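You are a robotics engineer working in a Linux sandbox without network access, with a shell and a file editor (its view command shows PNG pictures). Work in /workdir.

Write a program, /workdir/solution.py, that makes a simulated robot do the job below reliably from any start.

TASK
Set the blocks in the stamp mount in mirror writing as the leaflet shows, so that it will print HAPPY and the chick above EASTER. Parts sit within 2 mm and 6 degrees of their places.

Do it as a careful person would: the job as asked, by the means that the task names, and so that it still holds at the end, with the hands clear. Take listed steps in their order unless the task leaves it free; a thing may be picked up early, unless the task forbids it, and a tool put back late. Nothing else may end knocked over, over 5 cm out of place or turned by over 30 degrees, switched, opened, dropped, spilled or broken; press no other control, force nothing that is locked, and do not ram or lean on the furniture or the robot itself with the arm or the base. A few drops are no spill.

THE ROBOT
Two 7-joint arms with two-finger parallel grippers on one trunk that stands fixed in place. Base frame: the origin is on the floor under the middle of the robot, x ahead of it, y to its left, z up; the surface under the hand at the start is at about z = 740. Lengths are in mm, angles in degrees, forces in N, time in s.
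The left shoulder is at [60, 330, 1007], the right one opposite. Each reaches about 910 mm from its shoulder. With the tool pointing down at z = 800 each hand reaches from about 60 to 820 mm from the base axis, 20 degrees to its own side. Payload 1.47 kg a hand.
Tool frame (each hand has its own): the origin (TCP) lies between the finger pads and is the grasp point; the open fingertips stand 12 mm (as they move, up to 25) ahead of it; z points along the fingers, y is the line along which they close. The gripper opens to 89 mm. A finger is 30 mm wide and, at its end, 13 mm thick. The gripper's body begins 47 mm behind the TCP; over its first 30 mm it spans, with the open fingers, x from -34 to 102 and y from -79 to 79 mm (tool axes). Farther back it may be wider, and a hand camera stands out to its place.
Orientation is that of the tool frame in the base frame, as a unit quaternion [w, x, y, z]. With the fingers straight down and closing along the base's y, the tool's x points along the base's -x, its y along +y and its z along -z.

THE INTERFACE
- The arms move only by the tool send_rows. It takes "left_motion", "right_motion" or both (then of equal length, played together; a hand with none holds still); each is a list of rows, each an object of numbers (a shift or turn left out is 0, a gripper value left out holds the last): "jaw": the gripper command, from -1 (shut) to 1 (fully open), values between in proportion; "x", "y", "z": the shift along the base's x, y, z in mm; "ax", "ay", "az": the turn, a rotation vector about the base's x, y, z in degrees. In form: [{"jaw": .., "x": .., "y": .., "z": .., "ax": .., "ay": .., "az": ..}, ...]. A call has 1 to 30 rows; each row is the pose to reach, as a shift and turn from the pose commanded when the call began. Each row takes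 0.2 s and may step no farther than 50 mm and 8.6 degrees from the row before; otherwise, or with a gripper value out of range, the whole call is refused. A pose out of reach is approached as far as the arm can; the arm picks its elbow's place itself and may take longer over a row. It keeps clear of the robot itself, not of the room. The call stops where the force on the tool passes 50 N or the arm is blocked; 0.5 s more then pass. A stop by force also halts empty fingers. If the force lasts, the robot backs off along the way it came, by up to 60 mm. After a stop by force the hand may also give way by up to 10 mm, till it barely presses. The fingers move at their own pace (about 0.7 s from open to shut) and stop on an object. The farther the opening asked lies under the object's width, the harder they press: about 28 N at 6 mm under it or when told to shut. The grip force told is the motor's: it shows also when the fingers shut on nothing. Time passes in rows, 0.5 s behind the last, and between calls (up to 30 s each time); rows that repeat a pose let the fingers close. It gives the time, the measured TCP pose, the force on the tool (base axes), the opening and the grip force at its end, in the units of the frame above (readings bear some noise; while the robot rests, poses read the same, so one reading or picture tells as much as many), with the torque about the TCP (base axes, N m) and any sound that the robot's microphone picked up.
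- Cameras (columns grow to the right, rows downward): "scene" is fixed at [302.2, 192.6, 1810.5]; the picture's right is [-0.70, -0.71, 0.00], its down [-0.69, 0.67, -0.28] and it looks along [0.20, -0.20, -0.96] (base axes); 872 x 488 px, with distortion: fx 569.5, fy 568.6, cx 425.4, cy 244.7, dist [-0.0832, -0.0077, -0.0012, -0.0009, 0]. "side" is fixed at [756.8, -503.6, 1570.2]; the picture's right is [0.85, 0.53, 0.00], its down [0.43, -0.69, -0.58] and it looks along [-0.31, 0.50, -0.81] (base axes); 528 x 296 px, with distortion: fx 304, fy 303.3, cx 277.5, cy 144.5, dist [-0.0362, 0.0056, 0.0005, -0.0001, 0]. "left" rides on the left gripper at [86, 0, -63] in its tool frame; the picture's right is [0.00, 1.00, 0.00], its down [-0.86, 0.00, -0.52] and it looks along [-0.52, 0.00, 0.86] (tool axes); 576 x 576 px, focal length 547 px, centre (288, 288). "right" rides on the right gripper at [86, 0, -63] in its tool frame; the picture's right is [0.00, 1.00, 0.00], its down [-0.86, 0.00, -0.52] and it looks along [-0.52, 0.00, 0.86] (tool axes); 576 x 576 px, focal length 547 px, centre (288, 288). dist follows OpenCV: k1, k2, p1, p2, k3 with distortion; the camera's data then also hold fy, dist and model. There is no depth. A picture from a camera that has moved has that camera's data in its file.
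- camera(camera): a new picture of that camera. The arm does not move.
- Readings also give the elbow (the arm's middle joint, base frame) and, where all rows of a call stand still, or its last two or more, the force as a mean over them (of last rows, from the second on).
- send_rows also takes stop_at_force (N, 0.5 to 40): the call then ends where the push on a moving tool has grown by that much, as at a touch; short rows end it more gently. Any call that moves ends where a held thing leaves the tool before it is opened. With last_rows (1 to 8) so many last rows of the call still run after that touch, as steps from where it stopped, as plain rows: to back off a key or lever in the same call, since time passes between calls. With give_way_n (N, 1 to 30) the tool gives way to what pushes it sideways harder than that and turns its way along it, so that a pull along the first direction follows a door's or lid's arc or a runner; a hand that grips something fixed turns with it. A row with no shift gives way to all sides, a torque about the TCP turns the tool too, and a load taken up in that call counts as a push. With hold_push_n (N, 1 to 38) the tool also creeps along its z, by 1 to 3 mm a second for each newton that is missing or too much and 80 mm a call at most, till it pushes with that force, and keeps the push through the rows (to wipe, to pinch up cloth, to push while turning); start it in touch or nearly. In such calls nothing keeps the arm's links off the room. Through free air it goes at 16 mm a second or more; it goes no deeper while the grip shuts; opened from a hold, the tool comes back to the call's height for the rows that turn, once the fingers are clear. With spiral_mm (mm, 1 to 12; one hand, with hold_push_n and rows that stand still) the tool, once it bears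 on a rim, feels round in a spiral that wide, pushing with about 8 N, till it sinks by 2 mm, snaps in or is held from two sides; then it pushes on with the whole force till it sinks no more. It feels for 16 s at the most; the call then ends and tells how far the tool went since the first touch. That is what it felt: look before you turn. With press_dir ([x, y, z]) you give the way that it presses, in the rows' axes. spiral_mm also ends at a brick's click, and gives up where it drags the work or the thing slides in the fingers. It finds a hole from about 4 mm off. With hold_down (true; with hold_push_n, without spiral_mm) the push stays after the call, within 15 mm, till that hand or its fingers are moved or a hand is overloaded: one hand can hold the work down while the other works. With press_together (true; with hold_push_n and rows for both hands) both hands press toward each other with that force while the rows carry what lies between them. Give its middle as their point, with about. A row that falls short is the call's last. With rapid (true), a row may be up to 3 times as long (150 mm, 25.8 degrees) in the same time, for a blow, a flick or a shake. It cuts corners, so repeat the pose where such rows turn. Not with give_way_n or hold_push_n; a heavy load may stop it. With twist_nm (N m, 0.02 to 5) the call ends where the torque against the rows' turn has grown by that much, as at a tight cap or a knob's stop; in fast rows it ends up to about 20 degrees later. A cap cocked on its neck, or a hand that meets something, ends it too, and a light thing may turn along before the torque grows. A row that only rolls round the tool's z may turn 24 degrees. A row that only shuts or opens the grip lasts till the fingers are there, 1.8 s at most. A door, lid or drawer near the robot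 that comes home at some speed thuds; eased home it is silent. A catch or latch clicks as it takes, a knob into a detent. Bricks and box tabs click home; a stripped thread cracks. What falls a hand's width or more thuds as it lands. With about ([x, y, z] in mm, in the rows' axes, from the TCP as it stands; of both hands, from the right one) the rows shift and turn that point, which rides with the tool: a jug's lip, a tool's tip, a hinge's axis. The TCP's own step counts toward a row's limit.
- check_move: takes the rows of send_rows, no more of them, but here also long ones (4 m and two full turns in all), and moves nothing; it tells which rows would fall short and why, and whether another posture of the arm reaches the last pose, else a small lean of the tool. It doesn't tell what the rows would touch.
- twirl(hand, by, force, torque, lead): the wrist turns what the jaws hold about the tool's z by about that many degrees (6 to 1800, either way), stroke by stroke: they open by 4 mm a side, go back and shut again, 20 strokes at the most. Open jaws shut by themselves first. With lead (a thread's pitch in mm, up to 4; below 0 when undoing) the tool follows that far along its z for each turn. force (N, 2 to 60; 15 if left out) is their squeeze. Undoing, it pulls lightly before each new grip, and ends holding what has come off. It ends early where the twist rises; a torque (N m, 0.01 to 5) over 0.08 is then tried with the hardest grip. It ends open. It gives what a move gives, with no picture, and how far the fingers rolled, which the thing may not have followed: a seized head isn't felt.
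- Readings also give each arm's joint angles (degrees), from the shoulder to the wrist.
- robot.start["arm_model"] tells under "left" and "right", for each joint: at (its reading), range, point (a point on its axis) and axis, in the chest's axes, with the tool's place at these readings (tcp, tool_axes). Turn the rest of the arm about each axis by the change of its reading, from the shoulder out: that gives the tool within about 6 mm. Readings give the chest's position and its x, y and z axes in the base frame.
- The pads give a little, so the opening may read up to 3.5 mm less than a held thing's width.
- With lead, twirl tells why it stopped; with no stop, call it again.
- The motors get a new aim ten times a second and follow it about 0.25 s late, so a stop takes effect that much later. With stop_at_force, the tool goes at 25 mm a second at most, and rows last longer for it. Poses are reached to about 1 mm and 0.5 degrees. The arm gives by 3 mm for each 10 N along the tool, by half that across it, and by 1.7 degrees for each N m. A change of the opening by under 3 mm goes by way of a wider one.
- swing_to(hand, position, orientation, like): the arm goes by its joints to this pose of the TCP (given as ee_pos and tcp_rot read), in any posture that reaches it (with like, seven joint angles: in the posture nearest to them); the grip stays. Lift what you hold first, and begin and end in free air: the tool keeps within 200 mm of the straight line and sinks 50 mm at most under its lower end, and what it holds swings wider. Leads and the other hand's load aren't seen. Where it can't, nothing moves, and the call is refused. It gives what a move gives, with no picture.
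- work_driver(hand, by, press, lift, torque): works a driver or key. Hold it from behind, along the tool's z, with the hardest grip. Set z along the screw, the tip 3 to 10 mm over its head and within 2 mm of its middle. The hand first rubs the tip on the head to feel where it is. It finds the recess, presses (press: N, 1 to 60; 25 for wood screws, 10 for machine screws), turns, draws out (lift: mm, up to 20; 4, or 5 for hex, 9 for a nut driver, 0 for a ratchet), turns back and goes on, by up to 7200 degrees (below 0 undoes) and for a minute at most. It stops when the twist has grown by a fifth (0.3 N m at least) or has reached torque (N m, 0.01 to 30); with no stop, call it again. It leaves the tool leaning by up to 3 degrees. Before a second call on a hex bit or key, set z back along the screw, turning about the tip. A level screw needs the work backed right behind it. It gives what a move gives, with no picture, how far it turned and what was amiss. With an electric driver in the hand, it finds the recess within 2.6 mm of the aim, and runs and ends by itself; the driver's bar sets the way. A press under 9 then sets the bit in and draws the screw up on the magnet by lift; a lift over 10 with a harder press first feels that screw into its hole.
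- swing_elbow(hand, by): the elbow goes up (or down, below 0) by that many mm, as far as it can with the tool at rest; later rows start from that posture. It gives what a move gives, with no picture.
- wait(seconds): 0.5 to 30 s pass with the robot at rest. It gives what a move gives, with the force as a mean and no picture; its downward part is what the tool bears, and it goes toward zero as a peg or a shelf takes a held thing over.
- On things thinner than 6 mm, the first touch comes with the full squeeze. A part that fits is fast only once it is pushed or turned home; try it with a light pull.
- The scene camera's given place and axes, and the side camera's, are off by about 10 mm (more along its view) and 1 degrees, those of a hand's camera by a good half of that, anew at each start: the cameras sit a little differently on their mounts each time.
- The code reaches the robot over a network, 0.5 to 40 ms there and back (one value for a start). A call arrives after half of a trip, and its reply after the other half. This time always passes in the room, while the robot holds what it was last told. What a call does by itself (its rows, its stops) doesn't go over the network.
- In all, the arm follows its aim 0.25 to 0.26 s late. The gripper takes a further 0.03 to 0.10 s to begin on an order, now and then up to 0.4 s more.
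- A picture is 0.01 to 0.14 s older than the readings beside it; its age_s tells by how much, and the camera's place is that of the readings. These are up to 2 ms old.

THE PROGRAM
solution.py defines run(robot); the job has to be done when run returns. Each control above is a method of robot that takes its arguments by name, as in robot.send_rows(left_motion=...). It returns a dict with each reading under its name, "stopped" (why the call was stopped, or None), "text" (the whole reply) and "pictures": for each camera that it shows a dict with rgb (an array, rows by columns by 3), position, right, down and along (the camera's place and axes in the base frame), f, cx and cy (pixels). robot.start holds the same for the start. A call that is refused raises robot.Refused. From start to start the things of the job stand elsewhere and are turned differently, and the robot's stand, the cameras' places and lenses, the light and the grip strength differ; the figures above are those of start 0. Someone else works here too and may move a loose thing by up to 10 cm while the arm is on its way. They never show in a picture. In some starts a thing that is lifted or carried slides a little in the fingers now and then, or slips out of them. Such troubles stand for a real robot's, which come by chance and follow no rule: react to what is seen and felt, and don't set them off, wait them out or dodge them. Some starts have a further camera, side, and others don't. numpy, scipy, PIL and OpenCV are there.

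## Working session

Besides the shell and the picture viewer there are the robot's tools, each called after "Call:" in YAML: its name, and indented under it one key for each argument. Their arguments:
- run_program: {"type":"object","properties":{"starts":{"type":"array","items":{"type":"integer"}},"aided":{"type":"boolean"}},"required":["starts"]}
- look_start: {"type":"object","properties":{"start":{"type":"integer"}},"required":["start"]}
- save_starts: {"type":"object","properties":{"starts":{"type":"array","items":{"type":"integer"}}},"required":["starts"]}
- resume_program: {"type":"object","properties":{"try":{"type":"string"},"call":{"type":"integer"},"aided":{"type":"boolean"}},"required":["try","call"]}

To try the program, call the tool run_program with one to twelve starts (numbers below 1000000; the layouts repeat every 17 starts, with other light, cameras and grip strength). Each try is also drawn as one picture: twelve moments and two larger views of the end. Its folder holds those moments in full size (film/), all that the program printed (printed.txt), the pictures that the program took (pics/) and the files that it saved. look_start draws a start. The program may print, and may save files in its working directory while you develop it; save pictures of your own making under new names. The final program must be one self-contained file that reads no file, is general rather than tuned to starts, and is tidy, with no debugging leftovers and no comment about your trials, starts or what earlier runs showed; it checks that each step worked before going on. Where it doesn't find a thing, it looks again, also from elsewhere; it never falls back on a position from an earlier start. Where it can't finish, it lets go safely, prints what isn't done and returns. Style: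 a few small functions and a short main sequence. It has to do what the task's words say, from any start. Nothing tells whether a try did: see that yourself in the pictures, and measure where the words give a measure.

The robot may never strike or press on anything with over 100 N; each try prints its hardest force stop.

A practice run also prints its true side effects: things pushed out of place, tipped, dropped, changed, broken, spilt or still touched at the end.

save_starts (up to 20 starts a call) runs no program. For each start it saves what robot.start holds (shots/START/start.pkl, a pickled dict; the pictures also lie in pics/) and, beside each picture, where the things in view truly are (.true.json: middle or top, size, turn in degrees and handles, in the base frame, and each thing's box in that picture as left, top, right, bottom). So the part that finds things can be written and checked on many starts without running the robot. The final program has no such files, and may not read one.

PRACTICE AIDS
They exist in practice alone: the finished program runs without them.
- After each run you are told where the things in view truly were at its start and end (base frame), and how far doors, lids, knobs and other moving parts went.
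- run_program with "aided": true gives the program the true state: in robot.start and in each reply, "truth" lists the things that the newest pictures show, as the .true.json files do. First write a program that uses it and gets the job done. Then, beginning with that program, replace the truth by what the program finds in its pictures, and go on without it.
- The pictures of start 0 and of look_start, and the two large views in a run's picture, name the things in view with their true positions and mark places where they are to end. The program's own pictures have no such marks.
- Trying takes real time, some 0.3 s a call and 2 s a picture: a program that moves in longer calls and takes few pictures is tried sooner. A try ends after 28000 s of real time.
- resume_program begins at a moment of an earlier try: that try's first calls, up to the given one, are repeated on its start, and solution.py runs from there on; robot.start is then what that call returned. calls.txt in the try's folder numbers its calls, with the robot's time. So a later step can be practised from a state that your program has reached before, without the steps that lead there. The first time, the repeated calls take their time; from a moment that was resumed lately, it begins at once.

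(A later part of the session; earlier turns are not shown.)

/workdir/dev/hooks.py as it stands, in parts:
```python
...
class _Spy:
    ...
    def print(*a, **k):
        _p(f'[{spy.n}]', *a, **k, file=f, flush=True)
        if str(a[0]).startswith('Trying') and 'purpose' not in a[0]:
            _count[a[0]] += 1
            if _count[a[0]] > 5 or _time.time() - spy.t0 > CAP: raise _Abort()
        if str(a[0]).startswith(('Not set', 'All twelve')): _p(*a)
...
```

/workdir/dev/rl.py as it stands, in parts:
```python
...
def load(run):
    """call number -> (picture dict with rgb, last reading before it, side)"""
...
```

```bash
cd /workdir && cat src/e_plan.py
```

```text
# ---------------------------------------------------------------- choosing grasps and places

class Grasp:
    """A way to hold a block, from one of its sides; the fingertips stop short of its middle.
    Fingers that come skewed turn the block as they shut."""

    def __init__(self, side, lean, skew, offset, short, play):
        self.width = 2 * abs(side[:3, 1] @ BLOCK)
        way = side @ turn(y=lean) @ turn(z=skew)
        self.span = 2 * abs(way[:3, 1]) @ BLOCK
        self.opening = self.span + 2 * play
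        self.tool = way @ shift(offset, 0, short) @ tool_down(0) @ shift(z=-finger_length(self.width))
        self.fits_mount = side[2, 2] > 0.5 and abs(side[1, 1]) > 0.5 and lean == skew == 0
        self.cost = (0.15 * abs(offset) + 0.8 * (5 - play) + 0.5 * abs(short - 3) + 0.1 * abs(lean)
                     + 3 * np.sqrt(abs(skew)))
        self.side, self.lean = side, lean

    def rest(self):
        """How the block is turned on being set down: as it is let go, and once it has rocked onto a
        side, which it does from 15 degrees. Its face is to come the most upward."""
        ways = [Rest(turn(y=np.clip(self.lean + roll, -30, 45) - self.lean) @ self.side.T, turn(y=roll) @ self.side.T)
                for roll in (0, -90, 90) if -45 <= self.lean + roll <= 60]
        return min(ways, key=lambda way: round(tilt(way.settled)))


GRASPS = sorted(itertools.starmap(Grasp, itertools.chain(
    itertools.product(TURNS, (0, -15, 15, -30, 30, 45), [0], (0, -3, 3, -6, 6, -9, 9), (3, 6, 0), (5, 3.5, 2.5)),
    itertools.product(TURNS, [0], (-15, 15, -30, 30, -45, 45), (0, -4, 4, -8, 8), (3, 6), [3]))),
    key=lambda grasp: grasp.cost)
Rest = namedtuple("Rest", "released settled")
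Plan = namedtuple("Plan", "cost arm grasp seat")
Load = namedtuple("Load", "letter grasp hold")


def strain(arm, pose):
    """A cost that grows near the ends of the arm's reach and the wrist's turn, and where it failed."""
    if not arm.can_reach(pose):
        return np.inf
    return (0.1 * max(abs(arm.winding(pose) - 180) - 135, 0) + 0.1 * max(30 - arm.spare_reach(pose), 0)
            + 6 * sum(distance(pose, old) < 80 and angle(pose, old) < 20 for old in arm.failed))


def effort(arm, pose):
    """A small cost that keeps each arm on its own side, and to a pose that it is already near."""
    return (0.002 * (500 - arm.sign * pose[1, 3]) + 0.002 * min(distance(arm.pose, pose), 250)
            + 0.2 * (1 - arm.pose[:3, 0] @ pose[:3, 0]))


def tightness(poses, gap, obstacles):
    """A cost that grows as the room round the hand gets scarce."""
    room = min(clearance(pose, hand_boxes(gap), obstacles) for pose in poses)
    return np.inf if room < 0.8 else 1.2 * max(4.5 - room, 0) ** 2


def plan_grasp(arms, scene, block, k, grasps=GRASPS):
    """The cheapest way to bring a block nearer to pocket k; with no seat, it is set down first."""
    best, obstacles = Plan(np.inf, None, None, None), scene.obstacles(but=block)
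    for grasp in grasps:
        pose = block.pose @ grasp.tool
        if grasp.cost > best.cost:
            break
        if tilt(pose) < 130:
            continue
        for arm in arms:
            cost = grasp.cost + strain(arm, pose) + effort(arm, pose)
            options = [Plan(cost + 12 + 0.2 * tilt(grasp.rest.settled), arm, grasp, None)]
            for seat in scene.seats(k) if grasp.fits_mount and k is not None else []:
                room = tightness([seat @ grasp.tool], grasp.width, obstacles)
                options.append(Plan(cost + strain(arm, seat @ grasp.tool) + 0.3 * room, arm, grasp, seat))
            plan = min(options, key=lambda plan: plan.cost)
            if plan.cost < best.cost:
                room = tightness([pose, pose @ shift(z=-30)], grasp.opening, obstacles)
                best = min(best, plan._replace(cost=plan.cost + room), key=lambda plan: plan.cost)
    return best


def free_spot(arms, arm, scene, k):
    """Where on the board this hand can set its block down, so that it is easily taken on to pocket k."""
    letter, grasp, _ = arm.load
    obstacles, choices = scene.obstacles(), []
    for x, y in itertools.product(range(-110, 161, 30), range(-360, 361, 30)):
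        spot = scene.site @ shift(x, y, BOARD_LEVEL + height_of(grasp.rest.settled))
        room = clearance(spot @ shift(z=60), [(np.eye(4), np.array([1, 1, 60]))], obstacles[2:])
        for yaw in range(0, 360, 30) if room > 42 else []:
            pose = spot @ turn(z=yaw) @ grasp.rest.released @ grasp.tool
            choices.append((0.005 * distance(spot, arm.pose) + 0.1 * max(70 - room, 0) + strain(arm, pose)
                            + 0.003 * angle(arm.pose, pose), spot @ turn(z=yaw), pose))
    best, plain = (np.inf, None), [g for g in GRASPS if g.opening - g.width > 9 and g.cost < 5.5]
    for count, (cost, spot, pose) in enumerate(sorted(choices, key=lambda choice: choice[0])):
        if cost > best[0] or (count > 60 and best[1] is not None):
            break
        cost += tightness([pose], grasp.span + 10, obstacles)
        if cost < best[0]:
            cost += min(plan_grasp(arms, scene, Block(letter, spot @ grasp.rest.settled, 0), k, plain).cost, 100)
            best = min(best, (cost, spot), key=lambda choice: choice[0])
    if best[1] is None:
        raise Trouble(f"there is no room to set {letter} down")
    return best[1]
```

```bash
cd /workdir && cat src/f_job.py
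```

```text
# ---------------------------------------------------------------- looking

CALIBRATION_VIEWS = [  # the point looked at, in the mount's frame; swing, reach and lean
    (0, 0, 40, 360, 0), (0, 80, 60, 330, 0), (35, 0, 90, 260, 22), (-35, 0, 90, 280, -15),
    (0, 0, 150, 230, 0), (0, -60, 180, 240, 0), (0, 0, 215, 230, 0)]

ROUND_VIEWS = [(90, 0), (180, 0), (270, 0), (325, -20), (225, -20), (135, -20), (75, -20), (25, -20)]


def use(arm, arms):
    """The arm, once the other one is out of its way and its own shoulder is not wound up."""
    for other in arms:
        if other is not arm or (abs(arm.joints[2]) > 75 and arm.load is None):
            other.park()
    return arm


def nearest_arm(arms, point):
    return use(min(arms, key=lambda arm: np.linalg.norm(arm.shoulder - point)), arms)


def look_at(arm, point, swing, reach, lean=0.0):
    """A picture of a point; swing takes the camera from the shoulder's side towards the other arm."""
    pose = shift(*point)
    for _ in range(4):
        axes = tool_down(arm.bearing(pose[:3, 3]) + arm.sign * swing, lean)
        camera = axes @ make_pose(CAMERA_AXES, CAMERA_AT)
        pose = arm.within_reach(shift(*point - camera[:3, 3] - reach * camera[:3, 2]) @ axes)
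    with contextlib.suppress(Trouble):  # a picture from short of the goal serves as well
        arm.travel(pose, TABLE_Z + 130, gap=89)
    return arm.look()


def search_mount(arm, outline):
    for y, x in itertools.product((0, 150, -130, 320), (480, 340, 600)):
        mount = find_mount(look_at(arm, np.array([x, y * arm.sign, TABLE_Z]), 35, 480), outline)
        if mount is not None:
            return mount
    raise Trouble("the mount is nowhere to be seen")


def sight_mount(arm, mount):
    """Look at the mount from all round; gives the pictures that show it, each with its pose."""
    views = [look_at(arm, apply(mount, np.array([x, y, 0.0])), swing, reach, lean)
             for x, y, swing, reach, lean in CALIBRATION_VIEWS]
    sightings = [(view, find_mount(view, MOUNT_OUTLINE)) for view in views]
    sightings = [(view, pose) for view, pose in sightings if pose is not None]
    if len(sightings) >= 3:
        (error,), mount, _ = calibrate([sightings])
        print("first", arm.side, error, mount[:3, 3], len(sightings))  #D
        sightings = []
        for view in views:
            view.correct(error)
            pose, support = fit_pose(view, mount, lambda *_: MOUNT_OUTLINE, (8, 4, 2, 1.5), [3, 3, 3, 0.3, 0.3, 1])
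            sightings += [(view, pose)] if support > 0.6 else []
    if len(sightings) < 3:
        raise Trouble("the mount is not seen well enough")
    return sightings


def calibrate_cameras(arms, scene):
    """Find the hand cameras' true places, and with them the mount's."""
    mount = search_mount(use(arms[0], arms), MOUNT_OUTLINE)
    sightings = [sight_mount(use(arm, arms), mount) for arm in arms]
    errors, mount, misfit = calibrate(sightings)
    if misfit > 1.0:
        raise Trouble("the views of the mount disagree")
    for arm, error, own in zip(arms, errors, sightings):
        arm.camera_error, arm.colour_cast = error, colour_cast([view for view, _ in own], mount)
        print("calibrated", arm.side, error, mount[:3, 3], turn_between(np.eye(4), mount), round(misfit, 2), len(own))  #D
        print("cast", arm.side, arm.colour_cast)  #D
    scene.mount = scene.site = mount


def survey(arms, scene):
    """Find the mount, the leaflet and the blocks."""
    for arm in arms:
        arm.park()
    calibrate_cameras(arms, scene)
    views = [look_at(use(arm, arms), apply(scene.site, np.array([0, y * arm.sign, BOARD_LEVEL])), 30, 440)
             for arm in arms[::-1] for y in (100, 320)]
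    box = leaflet_box(np.concatenate([paper_foot(view, scene.site) for view in views]))
    if box is not None:
        scene.leaflet = (scene.site @ box[0], box[1])
        for arm in arms:
            arm.keep_off = [scene.leaflet]
    for view in views:
        scene.observe(view)
    scene.surveyed = True
    print("leaflet", scene.leaflet and scene.leaflet[0][:3, 3], "missing", scene.missing())  #D


def find_mount_again(arms, scene):
    arm = nearest_arm(arms, scene.mount[:3, 3])
    scene.move_mount(search_mount(arm, scene.mount_outline()))
    scene.move_mount(scene.fit_mount(look_at(arm, scene.mount[:3, 3], 90, 250)))
    scene.mount_astray = False


def search_at(arms, scene, point, swing, reach, lean=0.0):
    """Note the blocks round a point; gives the picture."""
    view = look_at(nearest_arm(arms, point), point, swing, reach, lean)
    scene.observe(view)
    print("   search", point, swing, scene.missing())  #D
    return view


def look_round(arms, scene, place):
    """Look at a place from all sides, unless all blocks are found standing before that."""
    point, views = np.array([*place[:2], scene.level(BOARD_LEVEL + 30)]), []
    for swing, lean in ROUND_VIEWS:
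        if not scene.missing() and not scene.toppled(point):
            return
        views.append(search_at(arms, scene, point, swing, 260, lean))
    toppled = scene.toppled(point)
    for block in toppled:
        scene.lose(block)
    for letter in scene.missing():
        scene.observe_by_colour(views, letter, point)
    for block in toppled:
        print("   by face", block.letter, block.pose[:3, 3], round(tilt(block.pose)))  #D
        if block.letter in scene.missing():
            scene.note(block)


def search_blocks(arms, scene):
    """Look round the place where a block went missing, then over the table, till all are known."""
    views = []
    if scene.lost_at is not None:
        look_round(arms, scene, scene.lost_at)
    for side, swing, y, x in itertools.product((-1, 1), (40, 220), (110, 330), (70, -90)):
        if not scene.missing():
            return
        views.append(search_at(arms, scene, apply(scene.site, np.array([x, side * y, BOARD_LEVEL])), swing, 380))
    for letter in scene.missing():
        middle = apply(scene.site, BOARD[0])
        look_round(arms, scene, scene.colour_spot(views, letter, middle, BOARD[1][:2] + 60))


def check_mount(arms, scene):
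    """Look the finished stamp over; a pocket stays filled only if its block is seen in it again."""
    expected = set(scene.filled)
    for k in expected:
        scene.unseat(k)
    for swing, y in itertools.product((90, 270, 30), (-40, 40)):
        if expected <= scene.filled:
            break
        point = apply(scene.mount, np.array([0, y, 15.0]))
        view = look_at(nearest_arm(arms, scene.mount[:3, 3]), point, swing, 220)
        scene.move_mount(scene.fit_mount(view))
        scene.observe(view)
    print("   check", sorted(scene.filled))  #D
    return expected <= scene.filled


# ---------------------------------------------------------------- handling a block

def carry_height(scene):
    """The TCP's height at which a held block passes over all other blocks."""
    lowest = scene.level(74) if scene.surveyed else TABLE_Z + 130
    return max([lowest] + [block.pose[2, 3] + 72 for block in scene.loose])


def look_again(arm, scene, block):
    """The block as a close picture shows it; one that hides its face must have been seen from near."""
    view = arm.look()
    for seen in scene.observe(view):
        if seen.letter == block.letter and distance(seen.pose, block.pose) < 19:
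            return seen
    if block in scene.loose and block.reach < CLOSE and not faces(view, block.pose, 35):
        return block
    scene.lose(block)
    arm.failed.append(arm.pose)
    raise Trouble(f"{block.letter} is not where it was")


def approach(arms, scene, block, k):
    """Hover over a block till a close look bears out the plan for it; gives both."""
    plan = None
    for _ in range(6):
        looked, plan = plan, plan_grasp(arms, scene, block, k)
        if plan.arm is None:
            raise Trouble(f"there is no room to take hold of {block.letter}")
        hover = plan.arm.within_reach(block.pose @ plan.grasp.tool @ shift(z=-66))
        if looked and plan.arm.is_at(hover, 20):
            return block, plan
        use(plan.arm, arms).travel(hover, carry_height(scene), gap=70)
        block = look_again(plan.arm, scene, block)
    raise Trouble(f"there is no steady view of {block.letter}")


def pick(arm, scene, block, grasp):
    """Take hold of a block and lift it."""
    pose = block.pose @ grasp.tool
    arm.move(pose @ shift(z=-24), gap=grasp.opening)
    scene.lose(block)
    if arm.feel(pose) > 4:
        arm.failed.append(pose)
        raise Trouble(f"the fingers met something on the way to {block.letter}")
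    arm.open_to(grasp.width - 8)
    print("   grip", arm.gap, arm.pose[:3, 3] - pose[:3, 3])  #D
    if not grasp.width - 4 < arm.gap < grasp.span + 5:
        arm.failed.append(pose)
        raise Trouble(f"{block.letter} is not between the fingers")
    hold = inverse(arm.pose) @ block.pose
    hold[1, 3] = 0
    arm.load = Load(block.letter, grasp, hold)
    arm.rise(max(carry_height(scene), arm.pose[2, 3] + 30))


def let_go(arm, scene, play):
    """Open the fingers a little and draw them back from the block."""
    width, arm.load = max(arm.load.grasp.width, arm.gap), None
    arm.open_to(width + 2 * play)
    arm.move(arm.aim @ shift(z=-22))
    arm.rise(carry_height(scene))


def line_up(arm, scene, place):
    """From a new picture, the tool's pose that has the held block just over its pocket."""
    view = arm.look()
    hold, support = fit_held_block(view, arm.load.letter, arm.load.hold)
    print("   hold", hold[:3, 3], "slid", (hold - arm.load.hold)[:3, 3], turn_between(arm.load.hold, hold), round(support, 2), round(likeness(view, view.tool @ hold, arm.load.letter), 2))  #D
    if support < 0.55 or likeness(view, view.tool @ hold, arm.load.letter) < 0.6:
        raise Trouble(f"{arm.load.letter} is not held as it should be")
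    arm.load = arm.load._replace(hold=hold)
    mount = scene.fit_mount(view, [block_box(view.tool @ hold)])
    if mount is None:
        scene.mount_astray = True
        raise Trouble("the mount is not where it was")
    if distance(mount @ place, scene.mount @ place) > 1.5:
        scene.move_mount(mount)
    seated = mount @ place @ inverse(hold)
    if tilt(seated) < 168 or clearance(seated, hand_boxes(arm.gap), scene.obstacles()) < -1:
        raise Trouble(f"{arm.load.letter} has slid too far in the fingers")
    return shift(z=POCKET[2] + 2) @ seated


def insert(arm, scene, k, seat):
    """Lower the held block into pocket k, trying anew whenever it lands on the rim."""
    place = inverse(scene.mount) @ seat
    above = seat @ inverse(arm.load.hold)
    arm.travel(shift(z=carry_height(scene) - above[2, 3]) @ above, carry_height(scene))
    over = line_up(arm, scene, place)
    if arm.feel(over) > 4:
        raise Trouble(f"something lies on pocket {k + 1}")
    for _ in range(3):
        over = line_up(arm, scene, place)
        arm.move_exactly(over)
        before = (arm.pose - over)[:3, 3]  #D
        arm.feel(shift(z=-POCKET[2] - 5) @ over, force=6)
        print("   insert", before, (arm.pose - over)[:3, 3], "tool", (inverse(over) @ arm.pose)[:2, 3])  #D
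        if over[2, 3] - arm.pose[2, 3] < POCKET[2]:
            arm.wiggle()
            print("   wiggle", (arm.pose - over)[:3, 3], "tool", (inverse(over) @ arm.pose)[:2, 3], arm.reply["stopped"], arm.reply[arm.side + "_ft_force"])  #D
        if 8 < over[2, 3] - arm.pose[2, 3] < POCKET[2] + 1:
            arm.feel(shift(z=over[2, 3] - arm.aim[2, 3] - POCKET[2] - 5) @ arm.aim, force=6)
            print("   home", (arm.pose - over)[:3, 3])  #D
        if over[2, 3] - arm.pose[2, 3] < POCKET[2]:
            arm.send([arm.aim] * 4, hold_push_n=8, spiral_mm=3)
            print("   spiral", (arm.pose - over)[:3, 3], "tool", (inverse(over) @ arm.pose)[:2, 3], arm.reply["stopped"])  #D
        if over[2, 3] - arm.pose[2, 3] > 8:
            break
        arm.move(shift(z=over[2, 3] - arm.aim[2, 3] + 1) @ arm.aim)
    else:
        raise Trouble(f"{arm.load.letter} does not go into its pocket")
    scene.note(Block(arm.load.letter, seat, CLOSE))
    let_go(arm, scene, 3.5)
    view = arm.look()
    scene.move_mount(scene.fit_mount(view))
    scene.observe(view)
    if k in scene.filled:
        arm.failed = []


def set_down(arms, arm, scene, k):
    """Put the held block on a free part of the board."""
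    letter, grasp, hold = arm.load
    spot = free_spot(arms, arm, scene, k)
    target = spot @ grasp.rest.released @ inverse(hold)
    print("   set down", spot[:3, 3], heading(spot[:3, 0]), tilt(grasp.rest.settled), tilt(target))  #D
    arm.travel(shift(z=30) @ target, carry_height(scene))
    arm.feel(shift(z=-6) @ target, force=3)
    scene.note(Block(letter, spot @ grasp.rest.settled, CLOSE))
    let_go(arm, scene, 5)


# ---------------------------------------------------------------- the job

def make_room(arms, scene, block):
    """A neighbour that can be taken away from a hemmed-in block; else a pocket is marked for emptying."""
    for other in sorted(scene.loose, key=lambda other: distance(other.pose, block.pose))[1:]:
        if distance(other.pose, block.pose) < 70 and plan_grasp(arms, scene, other, None).arm:
            return other
    gap, k = min(((distance(scene.seats(k)[0], block.pose), k) for k in scene.filled), default=(np.inf, None))
    if gap < 50:
        scene.unseat(k)
        scene.kept_empty.add(k)
    else:
        scene.lose(block)
    raise Trouble(f"there is no room to take hold of {block.letter}")


def next_block(arms, scene, k):
    """The block to handle for pocket k, and the pocket it is meant for (None: it is in the way)."""
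    blocks = scene.strays() or [b for b in scene.loose if b.letter == TEXT[k]]
    if not blocks:
        raise Trouble(f"no block {TEXT[k]} has been found")
    choices = [(b, k if b.letter == TEXT[k] and not scene.kept_empty else None) for b in blocks]
    cost, choice = min(((plan_grasp(arms, scene, *c).cost, c) for c in choices), key=lambda c: c[0])
    return choice if cost < np.inf else (make_room(arms, scene, choice[0]), None)


def advance(arms, scene, k):
    """Handle one block on the way to filling pocket k."""
    block, k = next_block(arms, scene, k)
    block, plan = approach(arms, scene, block, k)
    print(block.letter, k, plan.arm.side, block.pose[:3, 3], round(heading(block.pose[:3, 0])), round(tilt(block.pose)), "cost", round(plan.cost, 1), round(plan.grasp.cost, 1), "direct", plan.seat is not None, plan.arm.joints)  #D
    pick(plan.arm, scene, block, plan.grasp)
    try:
        if plan.seat is None:
            set_down(arms, plan.arm, scene, k)
        else:
            insert(plan.arm, scene, k, plan.seat)
    finally:
        scene.lost_at = plan.arm.pose[:3, 3]


def back_off(arms, scene):
    """After trouble: get the hands clear and empty."""
    for arm in arms:
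        if arm.load is None and arm.pose[2, 3] < carry_height(scene) - 10:
            arm.open_to(max(arm.gap + 4, 32))
        arm.rise(carry_height(scene))
        if arm.load:
            set_down(arms, arm, scene, None)


def next_step(arms, scene, tries):
    """Do what is most pressing; true once nothing is left that can be done."""
    back_off(arms, scene)
    todo = [k for k in range(len(TEXT)) if k not in scene.filled and tries[k] < TRIES]
    if not todo or not scene.strays() and not scene.missing():
        scene.kept_empty.clear()
    if not scene.surveyed:
        survey(arms, scene)
    elif scene.mount_astray:
        find_mount_again(arms, scene)
    elif scene.missing() and tries["vain searches"] < 3:
        search_blocks(arms, scene)
        tries["vain searches"] += bool(scene.missing())
    elif todo:
        tries[todo[0]] += 1
        advance(arms, scene, todo[0])
    else:
        return check_mount(arms, scene)
    return False


def fill_mount(robot, arms, scene):
    tries = Counter()
    for _ in range(STEPS):
        try:
            if next_step(arms, scene, tries):
                return
        except (Trouble, robot.Refused) as trouble:
            print(f"Trying again, as {trouble}.")


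def withdraw(robot, arm, scene):
    """Lower whatever the hand still holds till it rests, let go, and move the hand aside."""
    with contextlib.suppress(Trouble, robot.Refused):
        if arm.load:
            arm.feel(shift(z=TABLE_Z + 35 - arm.aim[2, 3]) @ arm.aim, force=3)
            let_go(arm, scene, 5)
    with contextlib.suppress(Trouble, robot.Refused):
        arm.park()


def run(robot):
    arms, scene = [Arm(robot, "right"), Arm(robot, "left")], Scene()
    fill_mount(robot, arms, scene)
    for arm in arms:
        withdraw(robot, arm, scene)
    left = [f"{TEXT[k]} (pocket {k + 1})" for k in range(len(TEXT)) if k not in scene.filled]
    print("Not set: " + ", ".join(left) if left else "All twelve blocks are set.")
```

```bash
cd /workdir && sed -n 215,310p src/b_vision.py; cat dev/hooks.py dev/chaos.py; cat dev/evlib.py dev/t_ev2.py dev/mkev.py dev/judge.py; ls; ls runs 2>/dev/null | tail -30
```

```text
    whiteness = np.log(view.rgb.min(axis=2) + 8)
    neutral = whiteness - np.log(view.rgb.max(axis=2) + 8)
    quads = []
    for image, levels in ((whiteness, np.arange(3.9, 5.55, 0.13)),
                          (neutral, np.arange(-0.45, -0.05, 0.07))):
        for level in levels:
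            mask = (image > level).astype(np.uint8)
            for contour in cv2.findContours(mask, cv2.RETR_LIST, cv2.CHAIN_APPROX_SIMPLE)[0]:
                hull = cv2.convexHull(contour)
                area = cv2.contourArea(hull)
                if len(hull) < 4 or not 100 < area < 30000:
                    continue
                quad = cv2.approxPolyN(hull.astype(np.float32), 4).reshape(-1, 2)
                if len(quad) == 4 and area > 0.85 * cv2.contourArea(quad):
                    quad = quad + 0.5 * unit(quad - quad.mean(axis=0))
                    quads.append(quad if cv2.contourArea(quad, True) > 0 else quad[::-1])
    return quads


def read_quad(view, quad):
    """The likeliest letter in a patch: score, letter and the corners in the face's order."""
    best = (-1.0, None, None)
    for k in range(4):
        corners = np.ascontiguousarray(np.roll(quad, k, axis=0), np.float32)
        warp = cv2.getPerspectiveTransform(FACE_CORNERS[:, :2].astype(np.float32), corners)
        colours = view.colours(cv2.perspectiveTransform(FACE_GRID[None, :, :2], warp)[0])
        if not view.has_white(colours):
            break
        scores = PATTERNS @ standardise(colours[:, 1] / (colours[:, 0] + 20))
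        if scores.max() > best[0]:
            best = (scores.max(), LETTERS[scores.argmax()], corners)
    return best


def upright_guess(view, corners):
    """The pose of an upright block whose face has these corners in the picture."""
    flat = view.on_level(corners, view.place[2] - 1) - view.place
    across = flat[1] + flat[2] - flat[0] - flat[3]
    up = flat[0] + flat[1] - flat[2] - flat[3]
    height = 4 * np.sqrt(PLATE[0] * PLATE[1] / (abs(np.cross(across, up)[2]) + 1e-12))
    way = unit(across) + np.cross(unit(up), [0, 0, 1])
    return shift(*view.place + flat.mean(axis=0) * height) @ turn(z=heading(way)) @ shift(z=-PLATE[2])


def leaning_guesses(view, corners):
    """The two poses, leaning in any way, that give a face these corners in the picture."""
    lens = np.array([[view.f, 0, view.centre[0]], [0, view.f, view.centre[1]], [0, 0, 1]])
    _, turns, places, _ = cv2.solvePnPGeneric(FACE_CORNERS * [1, 1, 0], corners.astype(float), lens,
                                              None, flags=cv2.SOLVEPNP_IPPE)
    return [view.pose @ nudge(np.r_[p.ravel(), np.degrees(t.ravel())]) @ shift(z=-PLATE[2])
            for t, p in zip(turns, places) if np.isfinite(t).all() and np.isfinite(p).all()]


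def fit_block(view, outline, corners):
    """The support and the best pose for a face; a block counts as upright unless it clearly is not."""
    span = max(2.0, np.linalg.norm(corners[0] - corners[2]) / 20)
    spans = (span, span * 0.7, 1.5)
    pose, support = fit_pose(view, upright_guess(view, corners), outline, spans,
                             [20, 20, 20, 0.02, 0.02, 10])
    fits = [(support + 0.12, pose)]
    if support < 0.85:
        for guess in leaning_guesses(view, corners):
            pose, support = fit_pose(view, guess, outline, spans, [20, 20, 20, 10, 10, 10])
            fits.append((support, pose))
    return max(fits, key=lambda fit: fit[0])


def faces(view, pose, least):
    """Whether a block's face is inside the picture and seen from at least this angle over its plane."""
    return (unit(apply(inverse(pose), view.place) - PLATE * [0, 0, 1])[2] > np.sin(np.radians(least))
            and view.holds(view.project(apply(pose, FACE_CORNERS)), 4).all())


def confirm_block(view, letter, corners, boxes):
    """The pose of a block whose face is thought to have these corners, if the picture bears it out."""
    outline = block_outline(letter, boxes)
    support, pose = fit_block(view, outline, corners)
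    for _ in range(2):
        if 0.45 < support < 0.97 and likeness(view, pose, letter) > 0.75:
            again = fit_block(view, outline, view.project(apply(pose, FACE_CORNERS)))
            support, pose = max((support, pose), again, key=lambda fit: fit[0])
    real = (support > 0.7 and likeness(view, pose, letter) > 0.75 and faces(view, pose, 20)
            and view.sees(apply(pose, FACE_GRID[::9]), boxes).mean() > 0.7)
    print("      fit", letter, round(support, 2), pose[:3, 3], round(tilt(pose)), real) if VERBOSE else None  #D
    return pose if real and -15 < pose[2, 3] - TABLE_Z < 120 else None


def find_blocks(view, wanted, boxes):
    """Letter and pose of each block whose face shows; wanted(letter, pixel) leaves some out."""
    readings = [read_quad(view, quad) for quad in white_quads(view)]
    found, tried = [], []
    for _, letter, corners in sorted((r for r in readings if r[0] > 0.55), key=lambda r: -r[0]):
        middle, size = corners.mean(axis=0), np.linalg.norm(corners[0] - corners[2])
        before = [read for read, at in tried if np.linalg.norm(middle - at) < 0.3 * size]
        if "done" in before or before.count(letter) >= 3 or len(before) >= 6:
            continue


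# ---- development hooks
import pickle as _pickle, time as _time
np.set_printoptions(precision=2, suppress=True, linewidth=200)
_run = run
CAP = globals().get("CAP", 900)
class _Abort(BaseException): pass
class _Spy:
    def __init__(s, robot):
        s._r, s.log, s.n = robot, [], 0
        s.t0 = _time.time()
        s.start, s.Refused = robot.start, robot.Refused
    def __getattr__(s, name):
        def call(**kw):
            if _time.time() - s.t0 > CAP: raise _Abort()
            rep = getattr(s._r, name)(**kw)
            s.n += 1
            keep = dict(rep)
            if 'pictures' in keep:
                keep['pictures'] = {c: {a: b for a, b in p.items() if a != 'rgb'} for c, p in rep['pictures'].items()}
            s.log.append((s.n, name, kw, keep))
            return rep
        return call
_states, _count = [], Counter()
_obc = Scene.observe_by_colour
def _obc2(self, views, letter, point):
    import copy
    _states.append((_spy.n, copy.deepcopy(self), letter, point, len(views)))
    return _obc(self, views, letter, point)
Scene.observe_by_colour = _obc2
def run(robot):
    global print, _spy
    import builtins; _spy = spy = _Spy(robot); _p = builtins.print
    f = open('debug.txt', 'w')
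    def print(*a, **k):
        _p(f'[{spy.n}]', *a, **k, file=f, flush=True)
        if str(a[0]).startswith('Trying') and 'purpose' not in a[0]:
            _count[a[0]] += 1
            if _count[a[0]] > 5 or _time.time() - spy.t0 > CAP: raise _Abort()
        if str(a[0]).startswith(('Not set', 'All twelve')): _p(*a)
    t0 = _time.process_time()
    try:
        _run(spy)
    except _Abort:
        _p('ABORTED'); _p('ABORTED', file=f)
    finally:
        _p('cpu', round(_time.process_time() - t0), 'real', round(_time.time() - spy.t0), file=f); f.close()
        _pickle.dump(spy.log, open('log.pkl', 'wb'))
        _pickle.dump([(n, dict(mount=s.mount, leaflet=s.leaflet, filled=s.filled, loose=[(b.letter, b.pose, b.reach) for b in s.loose]), l, p, c) for n, s, l, p, c in _states], open('states.pkl', 'wb'))


# ---- chaos: let blocks fall over the mount on purpose (aided practice only)
TRIES, STEPS = 14, 200
_insert = insert
_rng, _dropped = None, Counter()
def insert(arm, scene, k, seat):
    global _rng
    if _rng is None:
        _rng = np.random.default_rng(int(abs(arm.robot.start['left_ee_pos'][0]) * 10) + CHAOS_SEED)
    if _dropped[k] < 1 and _rng.random() < CHAOS:
        _dropped[k] += 1
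        above = seat @ inverse(arm.load.hold)
        goal = shift(z=carry_height(scene) - above[2, 3]) @ above
        path = [arm.within_reach(p) for p in arm.path_to(goal, 30)]
        near = [i for i, p in enumerate(path) if np.all(abs(apply(inverse(scene.mount), p[:3, 3])[:2]) < [80, 115])]
        i = int(_rng.choice(near))
        width, letter, arm.load = arm.load.grasp.width, arm.load.letter, None
        path = path[:i + 1]
        if len(path) > 20:
            arm.follow(path[:-10]); path = path[-10:]
        steps = [np.r_[p[:3, 3] - arm.aim[:3, 3], turn_between(arm.aim, p)] for p in path + [path[-1]] * 2]
        rows = [dict(zip(("x", "y", "z", "ax", "ay", "az"), map(float, s))) for s in steps]
        rows[max(len(path) - 2, 0)]["jaw"] = (width + 8) / 44.5 - 1
        arm.read(arm.robot.send_rows(**{arm.side + "_motion": rows})); arm.aim = path[-1]
        arm.robot.wait(seconds=1.0)
        truth = arm.robot.camera(camera="scene").get("truth")
        things = truth["things"] if isinstance(truth, dict) else truth
        near = sorted((t for t in things if "block" in t["name"] and (t["tilt"] or t["centre"][2] != 789)), key=lambda t: np.linalg.norm(np.array(t["centre"][:2]) - arm.pose[:2, 3]))
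        print("CHAOS", letter, arm.pose[:3, 3], near and (near[0]["centre"], near[0]["yaw"], near[0]["tilt"]))
        raise Trouble(f"{letter} was dropped on purpose")
    return _insert(arm, scene, k, seat)
import sys; sys.path.insert(0,'dev'); import rl, numpy as np, pickle, cv2, functools, sol
from sol import *
np.set_printoptions(precision=2, suppress=True, linewidth=200)
EV=pickle.load(open('dev/events.pkl','rb'))
@functools.lru_cache(2)
def getter(run): return rl.views(run,sol)[2]
def scene_of(d):
    s=Scene(); s.site=d['mount']; s.mount,s.leaflet,s.filled=d['mount'],d['leaflet'],set(d['filled']); s.loose=[Block(*b) for b in d['loose']]; s.surveyed=True; return s
def event(i):
    e=EV[i]; g=getter(e['run']); return e, scene_of(e['st']), [g(n) for n in e['ns']]
def truth_of(e):
    c={('A',1):None}
    pick={2:1,3:0,5:0,6:0,34:0,35:1}
    i=[k for k,x in enumerate(EV) if x is e][0]
    return e['odd'][pick.get(i,0)]
CORN=np.array(list(itertools.product((-1,1),repeat=3)))*BLOCK
EDG=[(a,b) for a in range(8) for b in range(a) if bin(a^b).count('1')==1]
def strip(views,centre,pose=None,half=50,size=150,label=''):
    ims=[]
    for v in views:
        c=v.project(np.array(centre,float)); k=size/(2*half)
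        M=np.array([[k,0,size/2-k*c[0]],[0,k,size/2-k*c[1]]])
        im=cv2.warpAffine(v.rgb.clip(0,255).astype(np.uint8)[...,::-1].copy(),M,(size,size))
        if pose is not None:
            p=(v.project(apply(pose,CORN))@M[:,:2].T+M[:,2]).round().astype(int)
            for a,b in EDG:
                cv2.line(im,tuple(p[a].tolist()),tuple(p[b].tolist()),(255,255,0) if a&1 and b&1 else (0,0,0),1)
        ims.append(im)
    while len(ims)<8: ims.append(np.zeros_like(ims[0]))
    im=np.hstack(ims[:8]); cv2.putText(im,label,(3,14),0,0.5,(0,255,255),1); return im
import sys,time; sys.path.insert(0,'dev')
from evlib import *
rows=[]
sol.VERBOSE='-v' in sys.argv
for i in [int(a) for a in sys.argv[1:] if a[0]!='-']:
    e,s,vs=event(i); t=truth_of(e); t0=time.time()
    mid=s.colour_spot(vs,e['letter'],e['point'],(140,140)); t1=time.time()
    sc,p=fit_body(vs,e['letter'],mid,s.mount_boxes()[:1]+s.block_boxes())
    if p is None: print(i,'none'); continue
    print(i,e['letter'],round(sc,2),'spot',mid-t['centre'],'err',apply(p,np.array([0,0,1.]))-t['centre'],'tilt',round(tilt(p)),t['tilt'],'up',p[2,:3],round(t1-t0,1),round(time.time()-t1,1))
    rows.append(strip(vs,t['centre'],p,label=f"{i} {e['letter']}",half=60))
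cv2.imwrite('v/ev.png',np.vstack(rows[:8]))
"""collect colour-fit events with truth -> dev/events.pkl"""
import sys; sys.path.insert(0,'dev'); import rl, numpy as np, pickle
ev=[]
for run in sys.argv[1:]:
    L,P=rl.load(run)
    for n,st,letter,point,count in pickle.load(open(run+'/states.pkl','rb')):
        ns=[m for m in sorted(P) if m<=n and P[m][2]!='scene'][-count:]
        things={}
        for m in ns:
            t=L[m-1][3]['truth']; t=t['things'] if isinstance(t,dict) else t
            for x in t:
                if 'block' in x['name']: things[tuple(x['centre'])]=x
        odd=[x for x in things.values() if x['tilt']>15]
        ev.append(dict(run=run,n=n,st=st,letter=letter,point=point,ns=ns,odd=odd))
        print(len(ev)-1,run[5:],n,letter,[(x['centre'],x['yaw'],x['tilt']) for x in odd])
print(odd[0])
pickle.dump(ev,open('dev/events.pkl','wb'))
import sys,re
for d in sys.argv[1:]:
    t=open(d+'/debug.txt').read()
    n=lambda s: len(re.findall(s,t))
    print(d,'inserts',n('   insert'),'wiggles',n('   wiggle'),'elbows',n('   elbow'),'spirals',n('   spiral'),'setdowns',n('set down'),'searches',n('   search'),re.findall(r'cpu.*|ABORTED',t))
    shown=0
    for l in t.split('\n'):
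        if shown>45: break
        if ('Trying' in l and 'on purpose' not in l) or 'Not set' in l or 'Error' in l or 'CHAOS' in l or '   by ' in l or 'failed' in l or 'push' in l[:20]: print('    ',l[:150].replace('Trying again, as ','! ')); shown+=1
__pycache__
dev
mk.sh
pics
runs
shots
solution.py
src
src_v1
src_v2
src_v3
start0
v
006_start0
007_start0
008_start1
008_start2
008_start3
008_start4
008_start5
008_start6
009_start2
009_start3
010_start2
011_start2
011_start3
012_start2
012_start3
012_start6
012_start7
012_start9
013_start10
013_start11
013_start12
013_start8
014_start13
014_start14
014_start15
014_start16
015_start0
015_start1
015_start4
015_start5
```

```bash
cd /workdir && python3 dev/judge.py runs/015_start* | cut -c1-170; cat dev/ed.py; python3 - <<'E'
import pickle
ev=pickle.load(open('/workdir/dev/events.pkl','rb'))
for i,e in enumerate(ev): print(i,e['run'][5:],e['n'],e['letter'],len(e['ns']),[round(v) for v in e['point']],[(x['centre'],x['tilt']) for x in e['odd']])
E
```

```text
runs/015_start0 inserts 5 wiggles 1 elbows 8 spirals 0 setdowns 2 searches 72 ['ABORTED', 'cpu 197 real 973']
     [78] CHAOS H [571.4 -14.  861.5] ([614.0, -25.0, 758.0], 102.0, 90)
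     [106]    by colour H [613.4  -21.   761.97] [613.43 -22.93 759.7 ] 0.83 [-0.84  0.54  0.5   0.17] [90, 90, 90, 90]
     [157] CHAOS A [514.7  93.2 862.5] ([482.0, 139.0, 765.0], -62.0, 73)
     [182]    by colour A [486.7  142.2  768.97] [483.83 140.72 765.89] 0.66 [-1.48  0.    0.14  1.5 ] [70, 160, 110, 20]
     [213] CHAOS P [538.   71.5 862.7] ([601.0, 39.0, 764.0], -28.0, 0)
     [239]    by colour A [489.   141.5  768.97] [483.81 140.8  766.69] 0.65 [ 1.36  0.12  0.   -1.41] [25, 115, 155, 65]
     [239]    by face A [483.03 140.32 766.21] 70
     [266] ! P is not where it was.
     [294]    by colour P [661.14 154.42 761.97] [661.01 154.91 759.36] 0.75 [ 0.35  0.27 -1.39  0.31] [90, 90, 90, 90]
     [294]    by face P [660.93 154.39 758.47] 90
     [348] CHAOS Y [536.   66.  859.7] ([553.0, 56.0, 802.0], -68.0, 0)
     [374]    by colour A [487.   143.   768.97] [483.61 140.11 764.2 ] 0.65 [ 0.    0.15  1.5  -1.14] [160, 110, 20, 70]
     [374]    by face A [483.03 140.45 767.09] 65
     [408] CHAOS * [535.7 -15.8 861.4] ([482.0, 139.0, 765.0], -62.0, 73)
     [434]    by colour * [ 479.7  -155.8   803.97] [ 464.48 -176.02  788.87] 0.36 [-0.66  0.    0.   -0.86] [9, 86, 171, 94]
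     [512]    by colour * [ 439.9  -209.62  747.97] [ 437.22 -208.39  763.25] 0.64 [ 0.    0.21  0.63 -1.19] [170, 99, 10, 81]
     [512]    by face * [ 436.89 -209.92  761.47] 90
     [522] ! the left hand did not get to its goal: fell short.
     [523] ! the left hand did not get to its goal: fell short.
     [524] ! the left hand did not get to its goal: fell short.
     [525] ! the left hand did not get to its goal: fell short.
     [526] ! the left hand did not get to its goal: fell short.
     [527] ! the left hand did not get to its goal: fell short.
runs/015_start1 inserts 5 wiggles 1 elbows 15 spirals 0 setdowns 2 searches 89 ['ABORTED', 'cpu 249 real 1167']
     [81] CHAOS H [562.2 -38.3 860.5] ([593.0, -23.0, 764.0], 12.0, 0)
     [107]    by colour H [569.2  -94.3  768.85] [565.52 -92.1  765.6 ] 0.86 [0.   0.22 1.7  0.71] [180, 90, 0, 90]
     [215] CHAOS P [500.8  70.  859.6] ([485.0, 56.0, 802.0], -129.0, 0)
     [273] CHAOS * [536.7 137.1 858.9] ([710.0, 105.0, 756.0], -180.0, 107)
     [299]    by colour * [669.7   95.1  782.85] [689.15 101.4  772.54] 0.38 [-0.13 -1.2   0.    0.  ] [71, 68, 109, 112]
     [379]    by colour * [712.61 105.88 761.85] [709.31 104.58 759.54] 0.74 [ 0.   -0.17  0.39  0.69] [162, 103, 18, 77]
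     [386] ! * is not between the fingers.
     [413]    by colour * [710.14 105.01 761.85] [708.49 104.59 759.57] 0.75 [ 0.53 -0.19  0.    0.7 ] [17, 104, 163, 76]
     [422] ! * is not between the fingers.
     [450]    by colour * [709.31 105.01 761.85] [709.27 104.34 759.43] 0.74 [ 0.   -0.17  0.47  0.7 ] [163, 104, 17, 76]
     [461] ! * is not between the fingers.
     [492]    by colour * [710.09 104.74 761.85] [709.38 106.65 758.58] 0.74 [ 0.    0.14  0.82 -0.04] [153, 116, 27, 64]
     [501] ! * is not between the fingers.
     [529]    by colour * [710.2  106.87 761.85] [709.68 108.01 758.46] 0.74 [0.06 0.48 0.23 0.  ] [122, 35, 58, 145]
     [529] ! there is no room to take hold of *.
     [554]    by colour * [709.73 107.46 761.85] [710.22 107.53 758.45] 0.74 [ 0.81 -0.04  0.    0.16] [26, 66, 154, 114]
     [563] ! * is not between the fingers.
     [594]    by colour * [711.06 107.78 761.85] [710.82 108.53 758.49] 0.75 [ 0.    0.16  0.83 -0.01] [154, 115, 26, 65]
     [604] ! * is not between the fingers.
runs/015_start4 inserts 11 wiggles 3 elbows 12 spirals 0 setdowns 7 searches 186 ['ABORTED', 'cpu 514 real 2400']
     [144] CHAOS P [452.3 -16.8 860. ] ([456.0, -17.0, 802.0], -155.0, 0)
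     [181] CHAOS Y [372.4 -86.7 857.7] ([334.0, -171.0, 758.0], -152.0, 90)
     [206]    by colour Y [ 337.4  -163.7   762.12] [ 333.99 -168.66  754.24] 0.52 [ 0.    0.18  0.38 -0.5 ] [175, 94, 5, 86]
     [288] CHAOS * [428.1  46.  860. ] ([435.0, 135.0, 764.0], 71.0, 180)
     [313]    by colour * [435.1  130.   769.12] [434.34 133.37 764.52] 0.73 [1.48 0.32 0.   0.28] [12, 85, 168, 95]
     [332] ! * is not where it was.
     [360]    by colour * [440.71 207.94 748.12] [441.45 213.31 762.64] 0.67 [0.24 0.51 0.   0.26] [0, 90, 180, 90]
     [378] ! * is not where it was.
     [406]    by colour * [440.71 214.94 755.12] [440.26 216.4  763.81] 0.73 [0.   0.46 1.41 0.18] [180, 90, 0, 90]
     [429] ! * is not where it was.
     [457]    by colour * [433.72 244.94 748.12] [434.71 244.21 761.79] 0.65 [ 0.76 -0.21  0.    0.  ] [52, 38, 128, 142]
     [461] ! * is not where it was.
     [488]    by colour * [435.29 244.21 748.12] [434.66 244.21 763.9 ] 0.64 [ 1.03  0.45  0.   -0.84] [0, 90, 180, 90]
     [493] ! * is not where it was.
     [521]    by colour * [428.61 244.18 762.12] [435.31 243.82 764.06] 0.66 [ 1.04 -0.84  0.    0.48] [0, 90, 180, 90]
     [569] CHAOS E [375.1 -89.6 861.4] ([505.0, -92.0, 764.0], 145.0, 0)
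     [654] CHAOS T [445.8 -53.7 860.9] ([491.0, -57.0, 758.0], 88.0, 90)
     [679]    by colour T [487.8  -53.7  762.12] [489.15 -55.43 763.41] 0.7 [ 0.    0.23  0.33 -0.33] [180, 90, 0, 90]
     [684] ! T is not where it was.
     [713]    by colour T [490.05 -55.73 762.12] [488.32 -55.92 763.23] 0.69 [0.   0.35 0.61 0.32] [180, 90, 0, 90]
     [735] ! T is not where it was.
     [747] ! T is not between the fingers.
     [788] CHAOS E [396.5 -26.1 859.1] ([401.0, -26.0, 812.0], -76.0, 43)
     [814]    by colour E [396.5  -26.1  811.12] [399.47 -27.34 810.19] 0.7 [ 0.94 -1.91  0.   -0.08] [55, 49, 125, 131]
     [814]    by face E [401.76 -26.61 812.43] 42
     [833] ! there is no steady view of E.
     [888] CHAOS R [373.4  45.4 859.3] ([386.0, 126.0, 758.0], 56.0, 90)
     [913]    by colour R [394.4  122.4  755.12] [386.92 125.18 759.02] 0.54 [-0.26  0.48  0.65  0.21] [90, 90, 90, 90]
     [993]    by colour R [395.68 124.93 748.12] [386.79 124.88 758.55] 0.45 [-0.76  0.28  0.46  0.48] [90, 90, 90, 90]
     [1017]    by colour R [387.4  129.4  748.12] [385.11 124.84 757.93] 0.53 [-0.31  0.4   0.65  0.29] [90, 90, 90, 90]
     [1099]    by colour R [388.68 117.93 748.12] [387.19 125.9  758.65] 0.45 [-0.58  0.28  0.53  0.48] [90, 90, 90, 90]
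     [1123]    by colour R [394.4  122.4  755.12] [387.   124.55 759.43] 0.53 [ 0.64  0.46 -0.31  0.18] [90, 90, 90, 90]
runs/015_start5 inserts 11 wiggles 4 elbows 11 spirals 1 setdowns 3 searches 162 ['ABORTED', 'cpu 457 real 2081']
     [77] CHAOS H [ 437.1 -139.1  858.5] ([435.0, -158.0, 764.0], 134.0, 0)
     [116] CHAOS A [425.6 -62.1 858.9] ([450.0, -44.0, 802.0], -78.0, 0)
     [153] CHAOS P [460.4 -44.7 860.6] ([534.0, -54.0, 758.0], -113.0, 90)
     [180]    by colour P [530.4  -58.7  761.61] [532.82 -54.8  758.93] 0.77 [-0.46  0.17  0.7   0.63] [90, 90, 90, 90]
     [207] ! P is not where it was.
     [235]    by colour P [533.67 -54.38 761.61] [530.43 -55.15 762.72] 0.75 [0.   0.41 0.46 0.51] [180, 90, 0, 90]
     [334] CHAOS E [ 393.1 -115.4  857.6] ([408.0, -165.0, 758.0], 178.0, 90)
     [361]    by colour E [ 407.1  -164.4   761.61] [ 407.55 -163.51  762.85] 0.71 [ 0.44  0.02  0.   -0.57] [0, 90, 180, 90]
     [414] CHAOS S [393.4 -52.6 861.3] ([401.0, -84.0, 811.0], 91.0, 51)
     [440]    by colour E [ 407.4  -171.6   747.61] [ 406.62 -163.21  760.06] 0.64 [0.53 0.   0.   0.63] [44, 134, 136, 46]
     [440]    by colour S [407.4  -80.6  810.61] [402.5  -83.01 808.84] 0.72 [ 0.8  -2.78 -0.   -0.09] [38, 52, 142, 128]
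     [440]    by face E [ 407.77 -164.43  762.85] 90
     [440]    by face S [402.1  -83.39 809.33] 51
     [510] ! E is not between the fingers.
     [537]    by colour E [ 405.97 -163.36  761.61] [ 407.6  -160.86  762.76] 0.71 [ 0.   -0.8   0.54 -0.06] [180, 90, 0, 90]
     [545] ! E is not between the fingers.
     [574]    by colour E [ 407.81 -161.78  761.61] [ 408.52 -160.34  762.89] 0.71 [ 0.   -0.76  0.41 -0.09] [180, 90, 0, 90]
     [574]    by face E [ 408.67 -160.86  758.11] 90
     [581] ! E is not between the fingers.
     [608]    by colour E [ 408.82 -161.24  761.61] [ 407.43 -159.26  763.06] 0.71 [ 0.   -0.12  0.42 -0.74] [180, 90, 0, 90]
     [608]    by face E [ 409.37 -159.33  758.11] 90
     [659] CHAOS R [374.1  42.6 861.1] ([375.0, 98.0, 758.0], -67.0, 90)
     [687]    by colour R [381.1   98.6  761.61] [378.12  96.07 758.43] 0.52 [-0.47  0.27 -0.03  0.45] [90, 90, 90, 90]
     [767]    by colour R [381.53  97.26 761.61] [376.89  96.23 760.27] 0.59 [ 0.78 -0.91  0.    0.09] [38, 82, 142, 98]
     [767] ! there is no room to take hold of R.
     [791]    by colour R [383.67  97.15 761.61] [377.45  95.92 760.33] 0.59 [ 0.9  -0.8   0.    0.09] [38, 86, 142, 94]
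     [791] ! there is no room to take hold of R.
     [815]    by colour R [384.21  96.83 761.61] [377.12  96.05 760.91] 0.56 [ 0.   -0.86  0.78  0.11] [143, 86, 37, 94]
     [815] ! there is no room to take hold of R.
     [839]    by colour R [383.89  96.97 761.61] [376.51  96.19 759.84] 0.56 [ 0.77 -0.96  0.    0.07] [40, 81, 140, 99]
     [839] ! there is no room to take hold of R.
     [863]    by colour R [383.31  97.11 761.61] [377.44  95.47 760.2 ] 0.56 [ 0.01 -0.89  0.8   0.03] [133, 80, 47, 100]
     [863] ! there is no room to take hold of R.
     [887]    by colour R [384.28  96.39 761.61] [377.63  96.15 759.7 ] 0.6 [ 0.79 -0.91  0.    0.05] [36, 78, 144, 102]
     [892] ! R is not where it was.
     [922]    by colour R [384.46  97.07 761.61] [377.05  96.11 760.82] 0.54 [ 0.8 -0.8  0.   0.1] [39, 87, 141, 93]
     [1002]    by colour R [381.53  97.26 761.61] [376.85  96.14 760.12] 0.59 [ 0.8  -0.91  0.    0.08] [40, 81, 140, 99]
     [1002] ! there is no room to take hold of R.
def sub(path, old, new, count=1):
    s=open(path).read()
    assert old in s, (path, old)
    open(path,'w').write(s.replace(old,new,count))
def cut(path, start, end, new):
    s=open(path).read(); a=s.index(start); b=s.index(end,a) if end else len(s)
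    open(path,'w').write(s[:a]+new+s[b:])
0 015_start0 106 H 8 [571, -14, 778] [([614.0, -25.0, 758.0], 90)]
1 015_start0 182 A 8 [515, 93, 778] [([482.0, 139.0, 765.0], 73)]
2 015_start0 239 A 8 [538, 72, 778] [([660.0, 154.0, 758.0], 90), ([482.0, 139.0, 765.0], 73)]
3 015_start0 294 P 8 [661, 154, 778] [([660.0, 154.0, 758.0], 90), ([482.0, 139.0, 765.0], 73)]
4 015_start0 374 A 8 [536, 66, 778] [([482.0, 139.0, 765.0], 73)]
5 015_start0 434 * 8 [536, -16, 778] [([436.0, -210.0, 761.0], 90), ([482.0, 139.0, 765.0], 73)]
6 015_start0 512 * 8 [440, -210, 778] [([436.0, -210.0, 761.0], 90), ([482.0, 139.0, 765.0], 73)]
7 015_start1 107 H 8 [562, -38, 778] [([566.0, -92.0, 764.0], 180)]
8 015_start1 299 * 8 [537, 137, 778] [([710.0, 105.0, 756.0], 107)]
9 015_start1 379 * 8 [706, 99, 778] [([710.0, 105.0, 756.0], 107)]
10 015_start1 413 * 8 [710, 105, 778] [([710.0, 105.0, 756.0], 107)]
11 015_start1 450 * 8 [709, 105, 778] [([710.0, 104.0, 756.0], 107)]
12 015_start1 492 * 8 [710, 105, 778] [([710.0, 107.0, 756.0], 107)]
13 015_start1 529 * 8 [710, 107, 778] [([711.0, 108.0, 755.0], 107)]
14 015_start1 554 * 8 [710, 107, 778] [([711.0, 108.0, 755.0], 107)]
15 015_start1 594 * 8 [711, 108, 778] [([712.0, 109.0, 755.0], 106)]
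16 015_start4 206 Y 8 [372, -87, 778] [([334.0, -171.0, 758.0], 90)]
17 015_start4 313 * 8 [428, 46, 778] [([435.0, 135.0, 764.0], 180)]
18 015_start4 360 * 8 [441, 215, 778] [([441.0, 216.0, 758.0], 90)]
19 015_start4 406 * 8 [441, 215, 778] [([441.0, 216.0, 764.0], 180)]
20 015_start4 457 * 8 [441, 245, 778] [([437.0, 244.0, 761.0], 90)]
21 015_start4 488 * 8 [435, 244, 778] [([437.0, 244.0, 761.0], 90)]
22 015_start4 521 * 8 [436, 244, 778] [([437.0, 244.0, 761.0], 90)]
23 015_start4 679 T 8 [446, -54, 778] [([491.0, -57.0, 758.0], 90)]
24 015_start4 713 T 8 [490, -56, 778] [([491.0, -57.0, 758.0], 90)]
25 015_start4 814 E 8 [396, -26, 778] [([401.0, -26.0, 812.0], 43)]
26 015_start4 913 R 8 [373, 45, 778] [([386.0, 126.0, 758.0], 90)]
27 015_start4 993 R 8 [389, 125, 778] [([386.0, 126.0, 758.0], 90)]
28 015_start4 1017 R 8 [373, 45, 778] [([386.0, 126.0, 758.0], 90)]
29 015_start4 1099 R 8 [389, 118, 778] [([386.0, 126.0, 758.0], 90)]
30 015_start4 1123 R 8 [373, 45, 778] [([386.0, 126.0, 758.0], 90)]
31 015_start5 180 P 8 [460, -45, 778] [([534.0, -54.0, 758.0], 90)]
32 015_start5 235 P 8 [534, -54, 778] [([534.0, -54.0, 758.0], 90)]
33 015_start5 361 E 8 [393, -115, 778] [([408.0, -165.0, 758.0], 90)]
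34 015_start5 440 E 8 [393, -53, 778] [([408.0, -165.0, 758.0], 90), ([401.0, -84.0, 811.0], 51)]
35 015_start5 440 S 8 [393, -53, 778] [([408.0, -165.0, 758.0], 90), ([401.0, -84.0, 811.0], 51)]
36 015_start5 537 E 8 [406, -163, 778] [([409.0, -162.0, 758.0], 90)]
37 015_start5 574 E 8 [408, -162, 778] [([410.0, -162.0, 758.0], 90)]
38 015_start5 608 E 8 [409, -161, 778] [([410.0, -160.0, 758.0], 90)]
39 015_start5 687 R 8 [374, 43, 778] [([375.0, 98.0, 758.0], 90)]
40 015_start5 767 R 8 [382, 97, 778] [([375.0, 98.0, 758.0], 90)]
41 015_start5 791 R 8 [377, 97, 778] [([375.0, 98.0, 758.0], 90)]
42 015_start5 815 R 8 [377, 97, 778] [([375.0, 98.0, 758.0], 90)]
43 015_start5 839 R 8 [377, 97, 778] [([375.0, 98.0, 758.0], 90)]
44 015_start5 863 R 8 [376, 97, 778] [([375.0, 98.0, 758.0], 90)]
45 015_start5 887 R 8 [377, 96, 778] [([375.0, 98.0, 758.0], 90)]
46 015_start5 922 R 8 [377, 97, 778] [([375.0, 98.0, 758.0], 90)]
47 015_start5 1002 R 8 [382, 97, 778] [([375.0, 98.0, 758.0], 90)]
```

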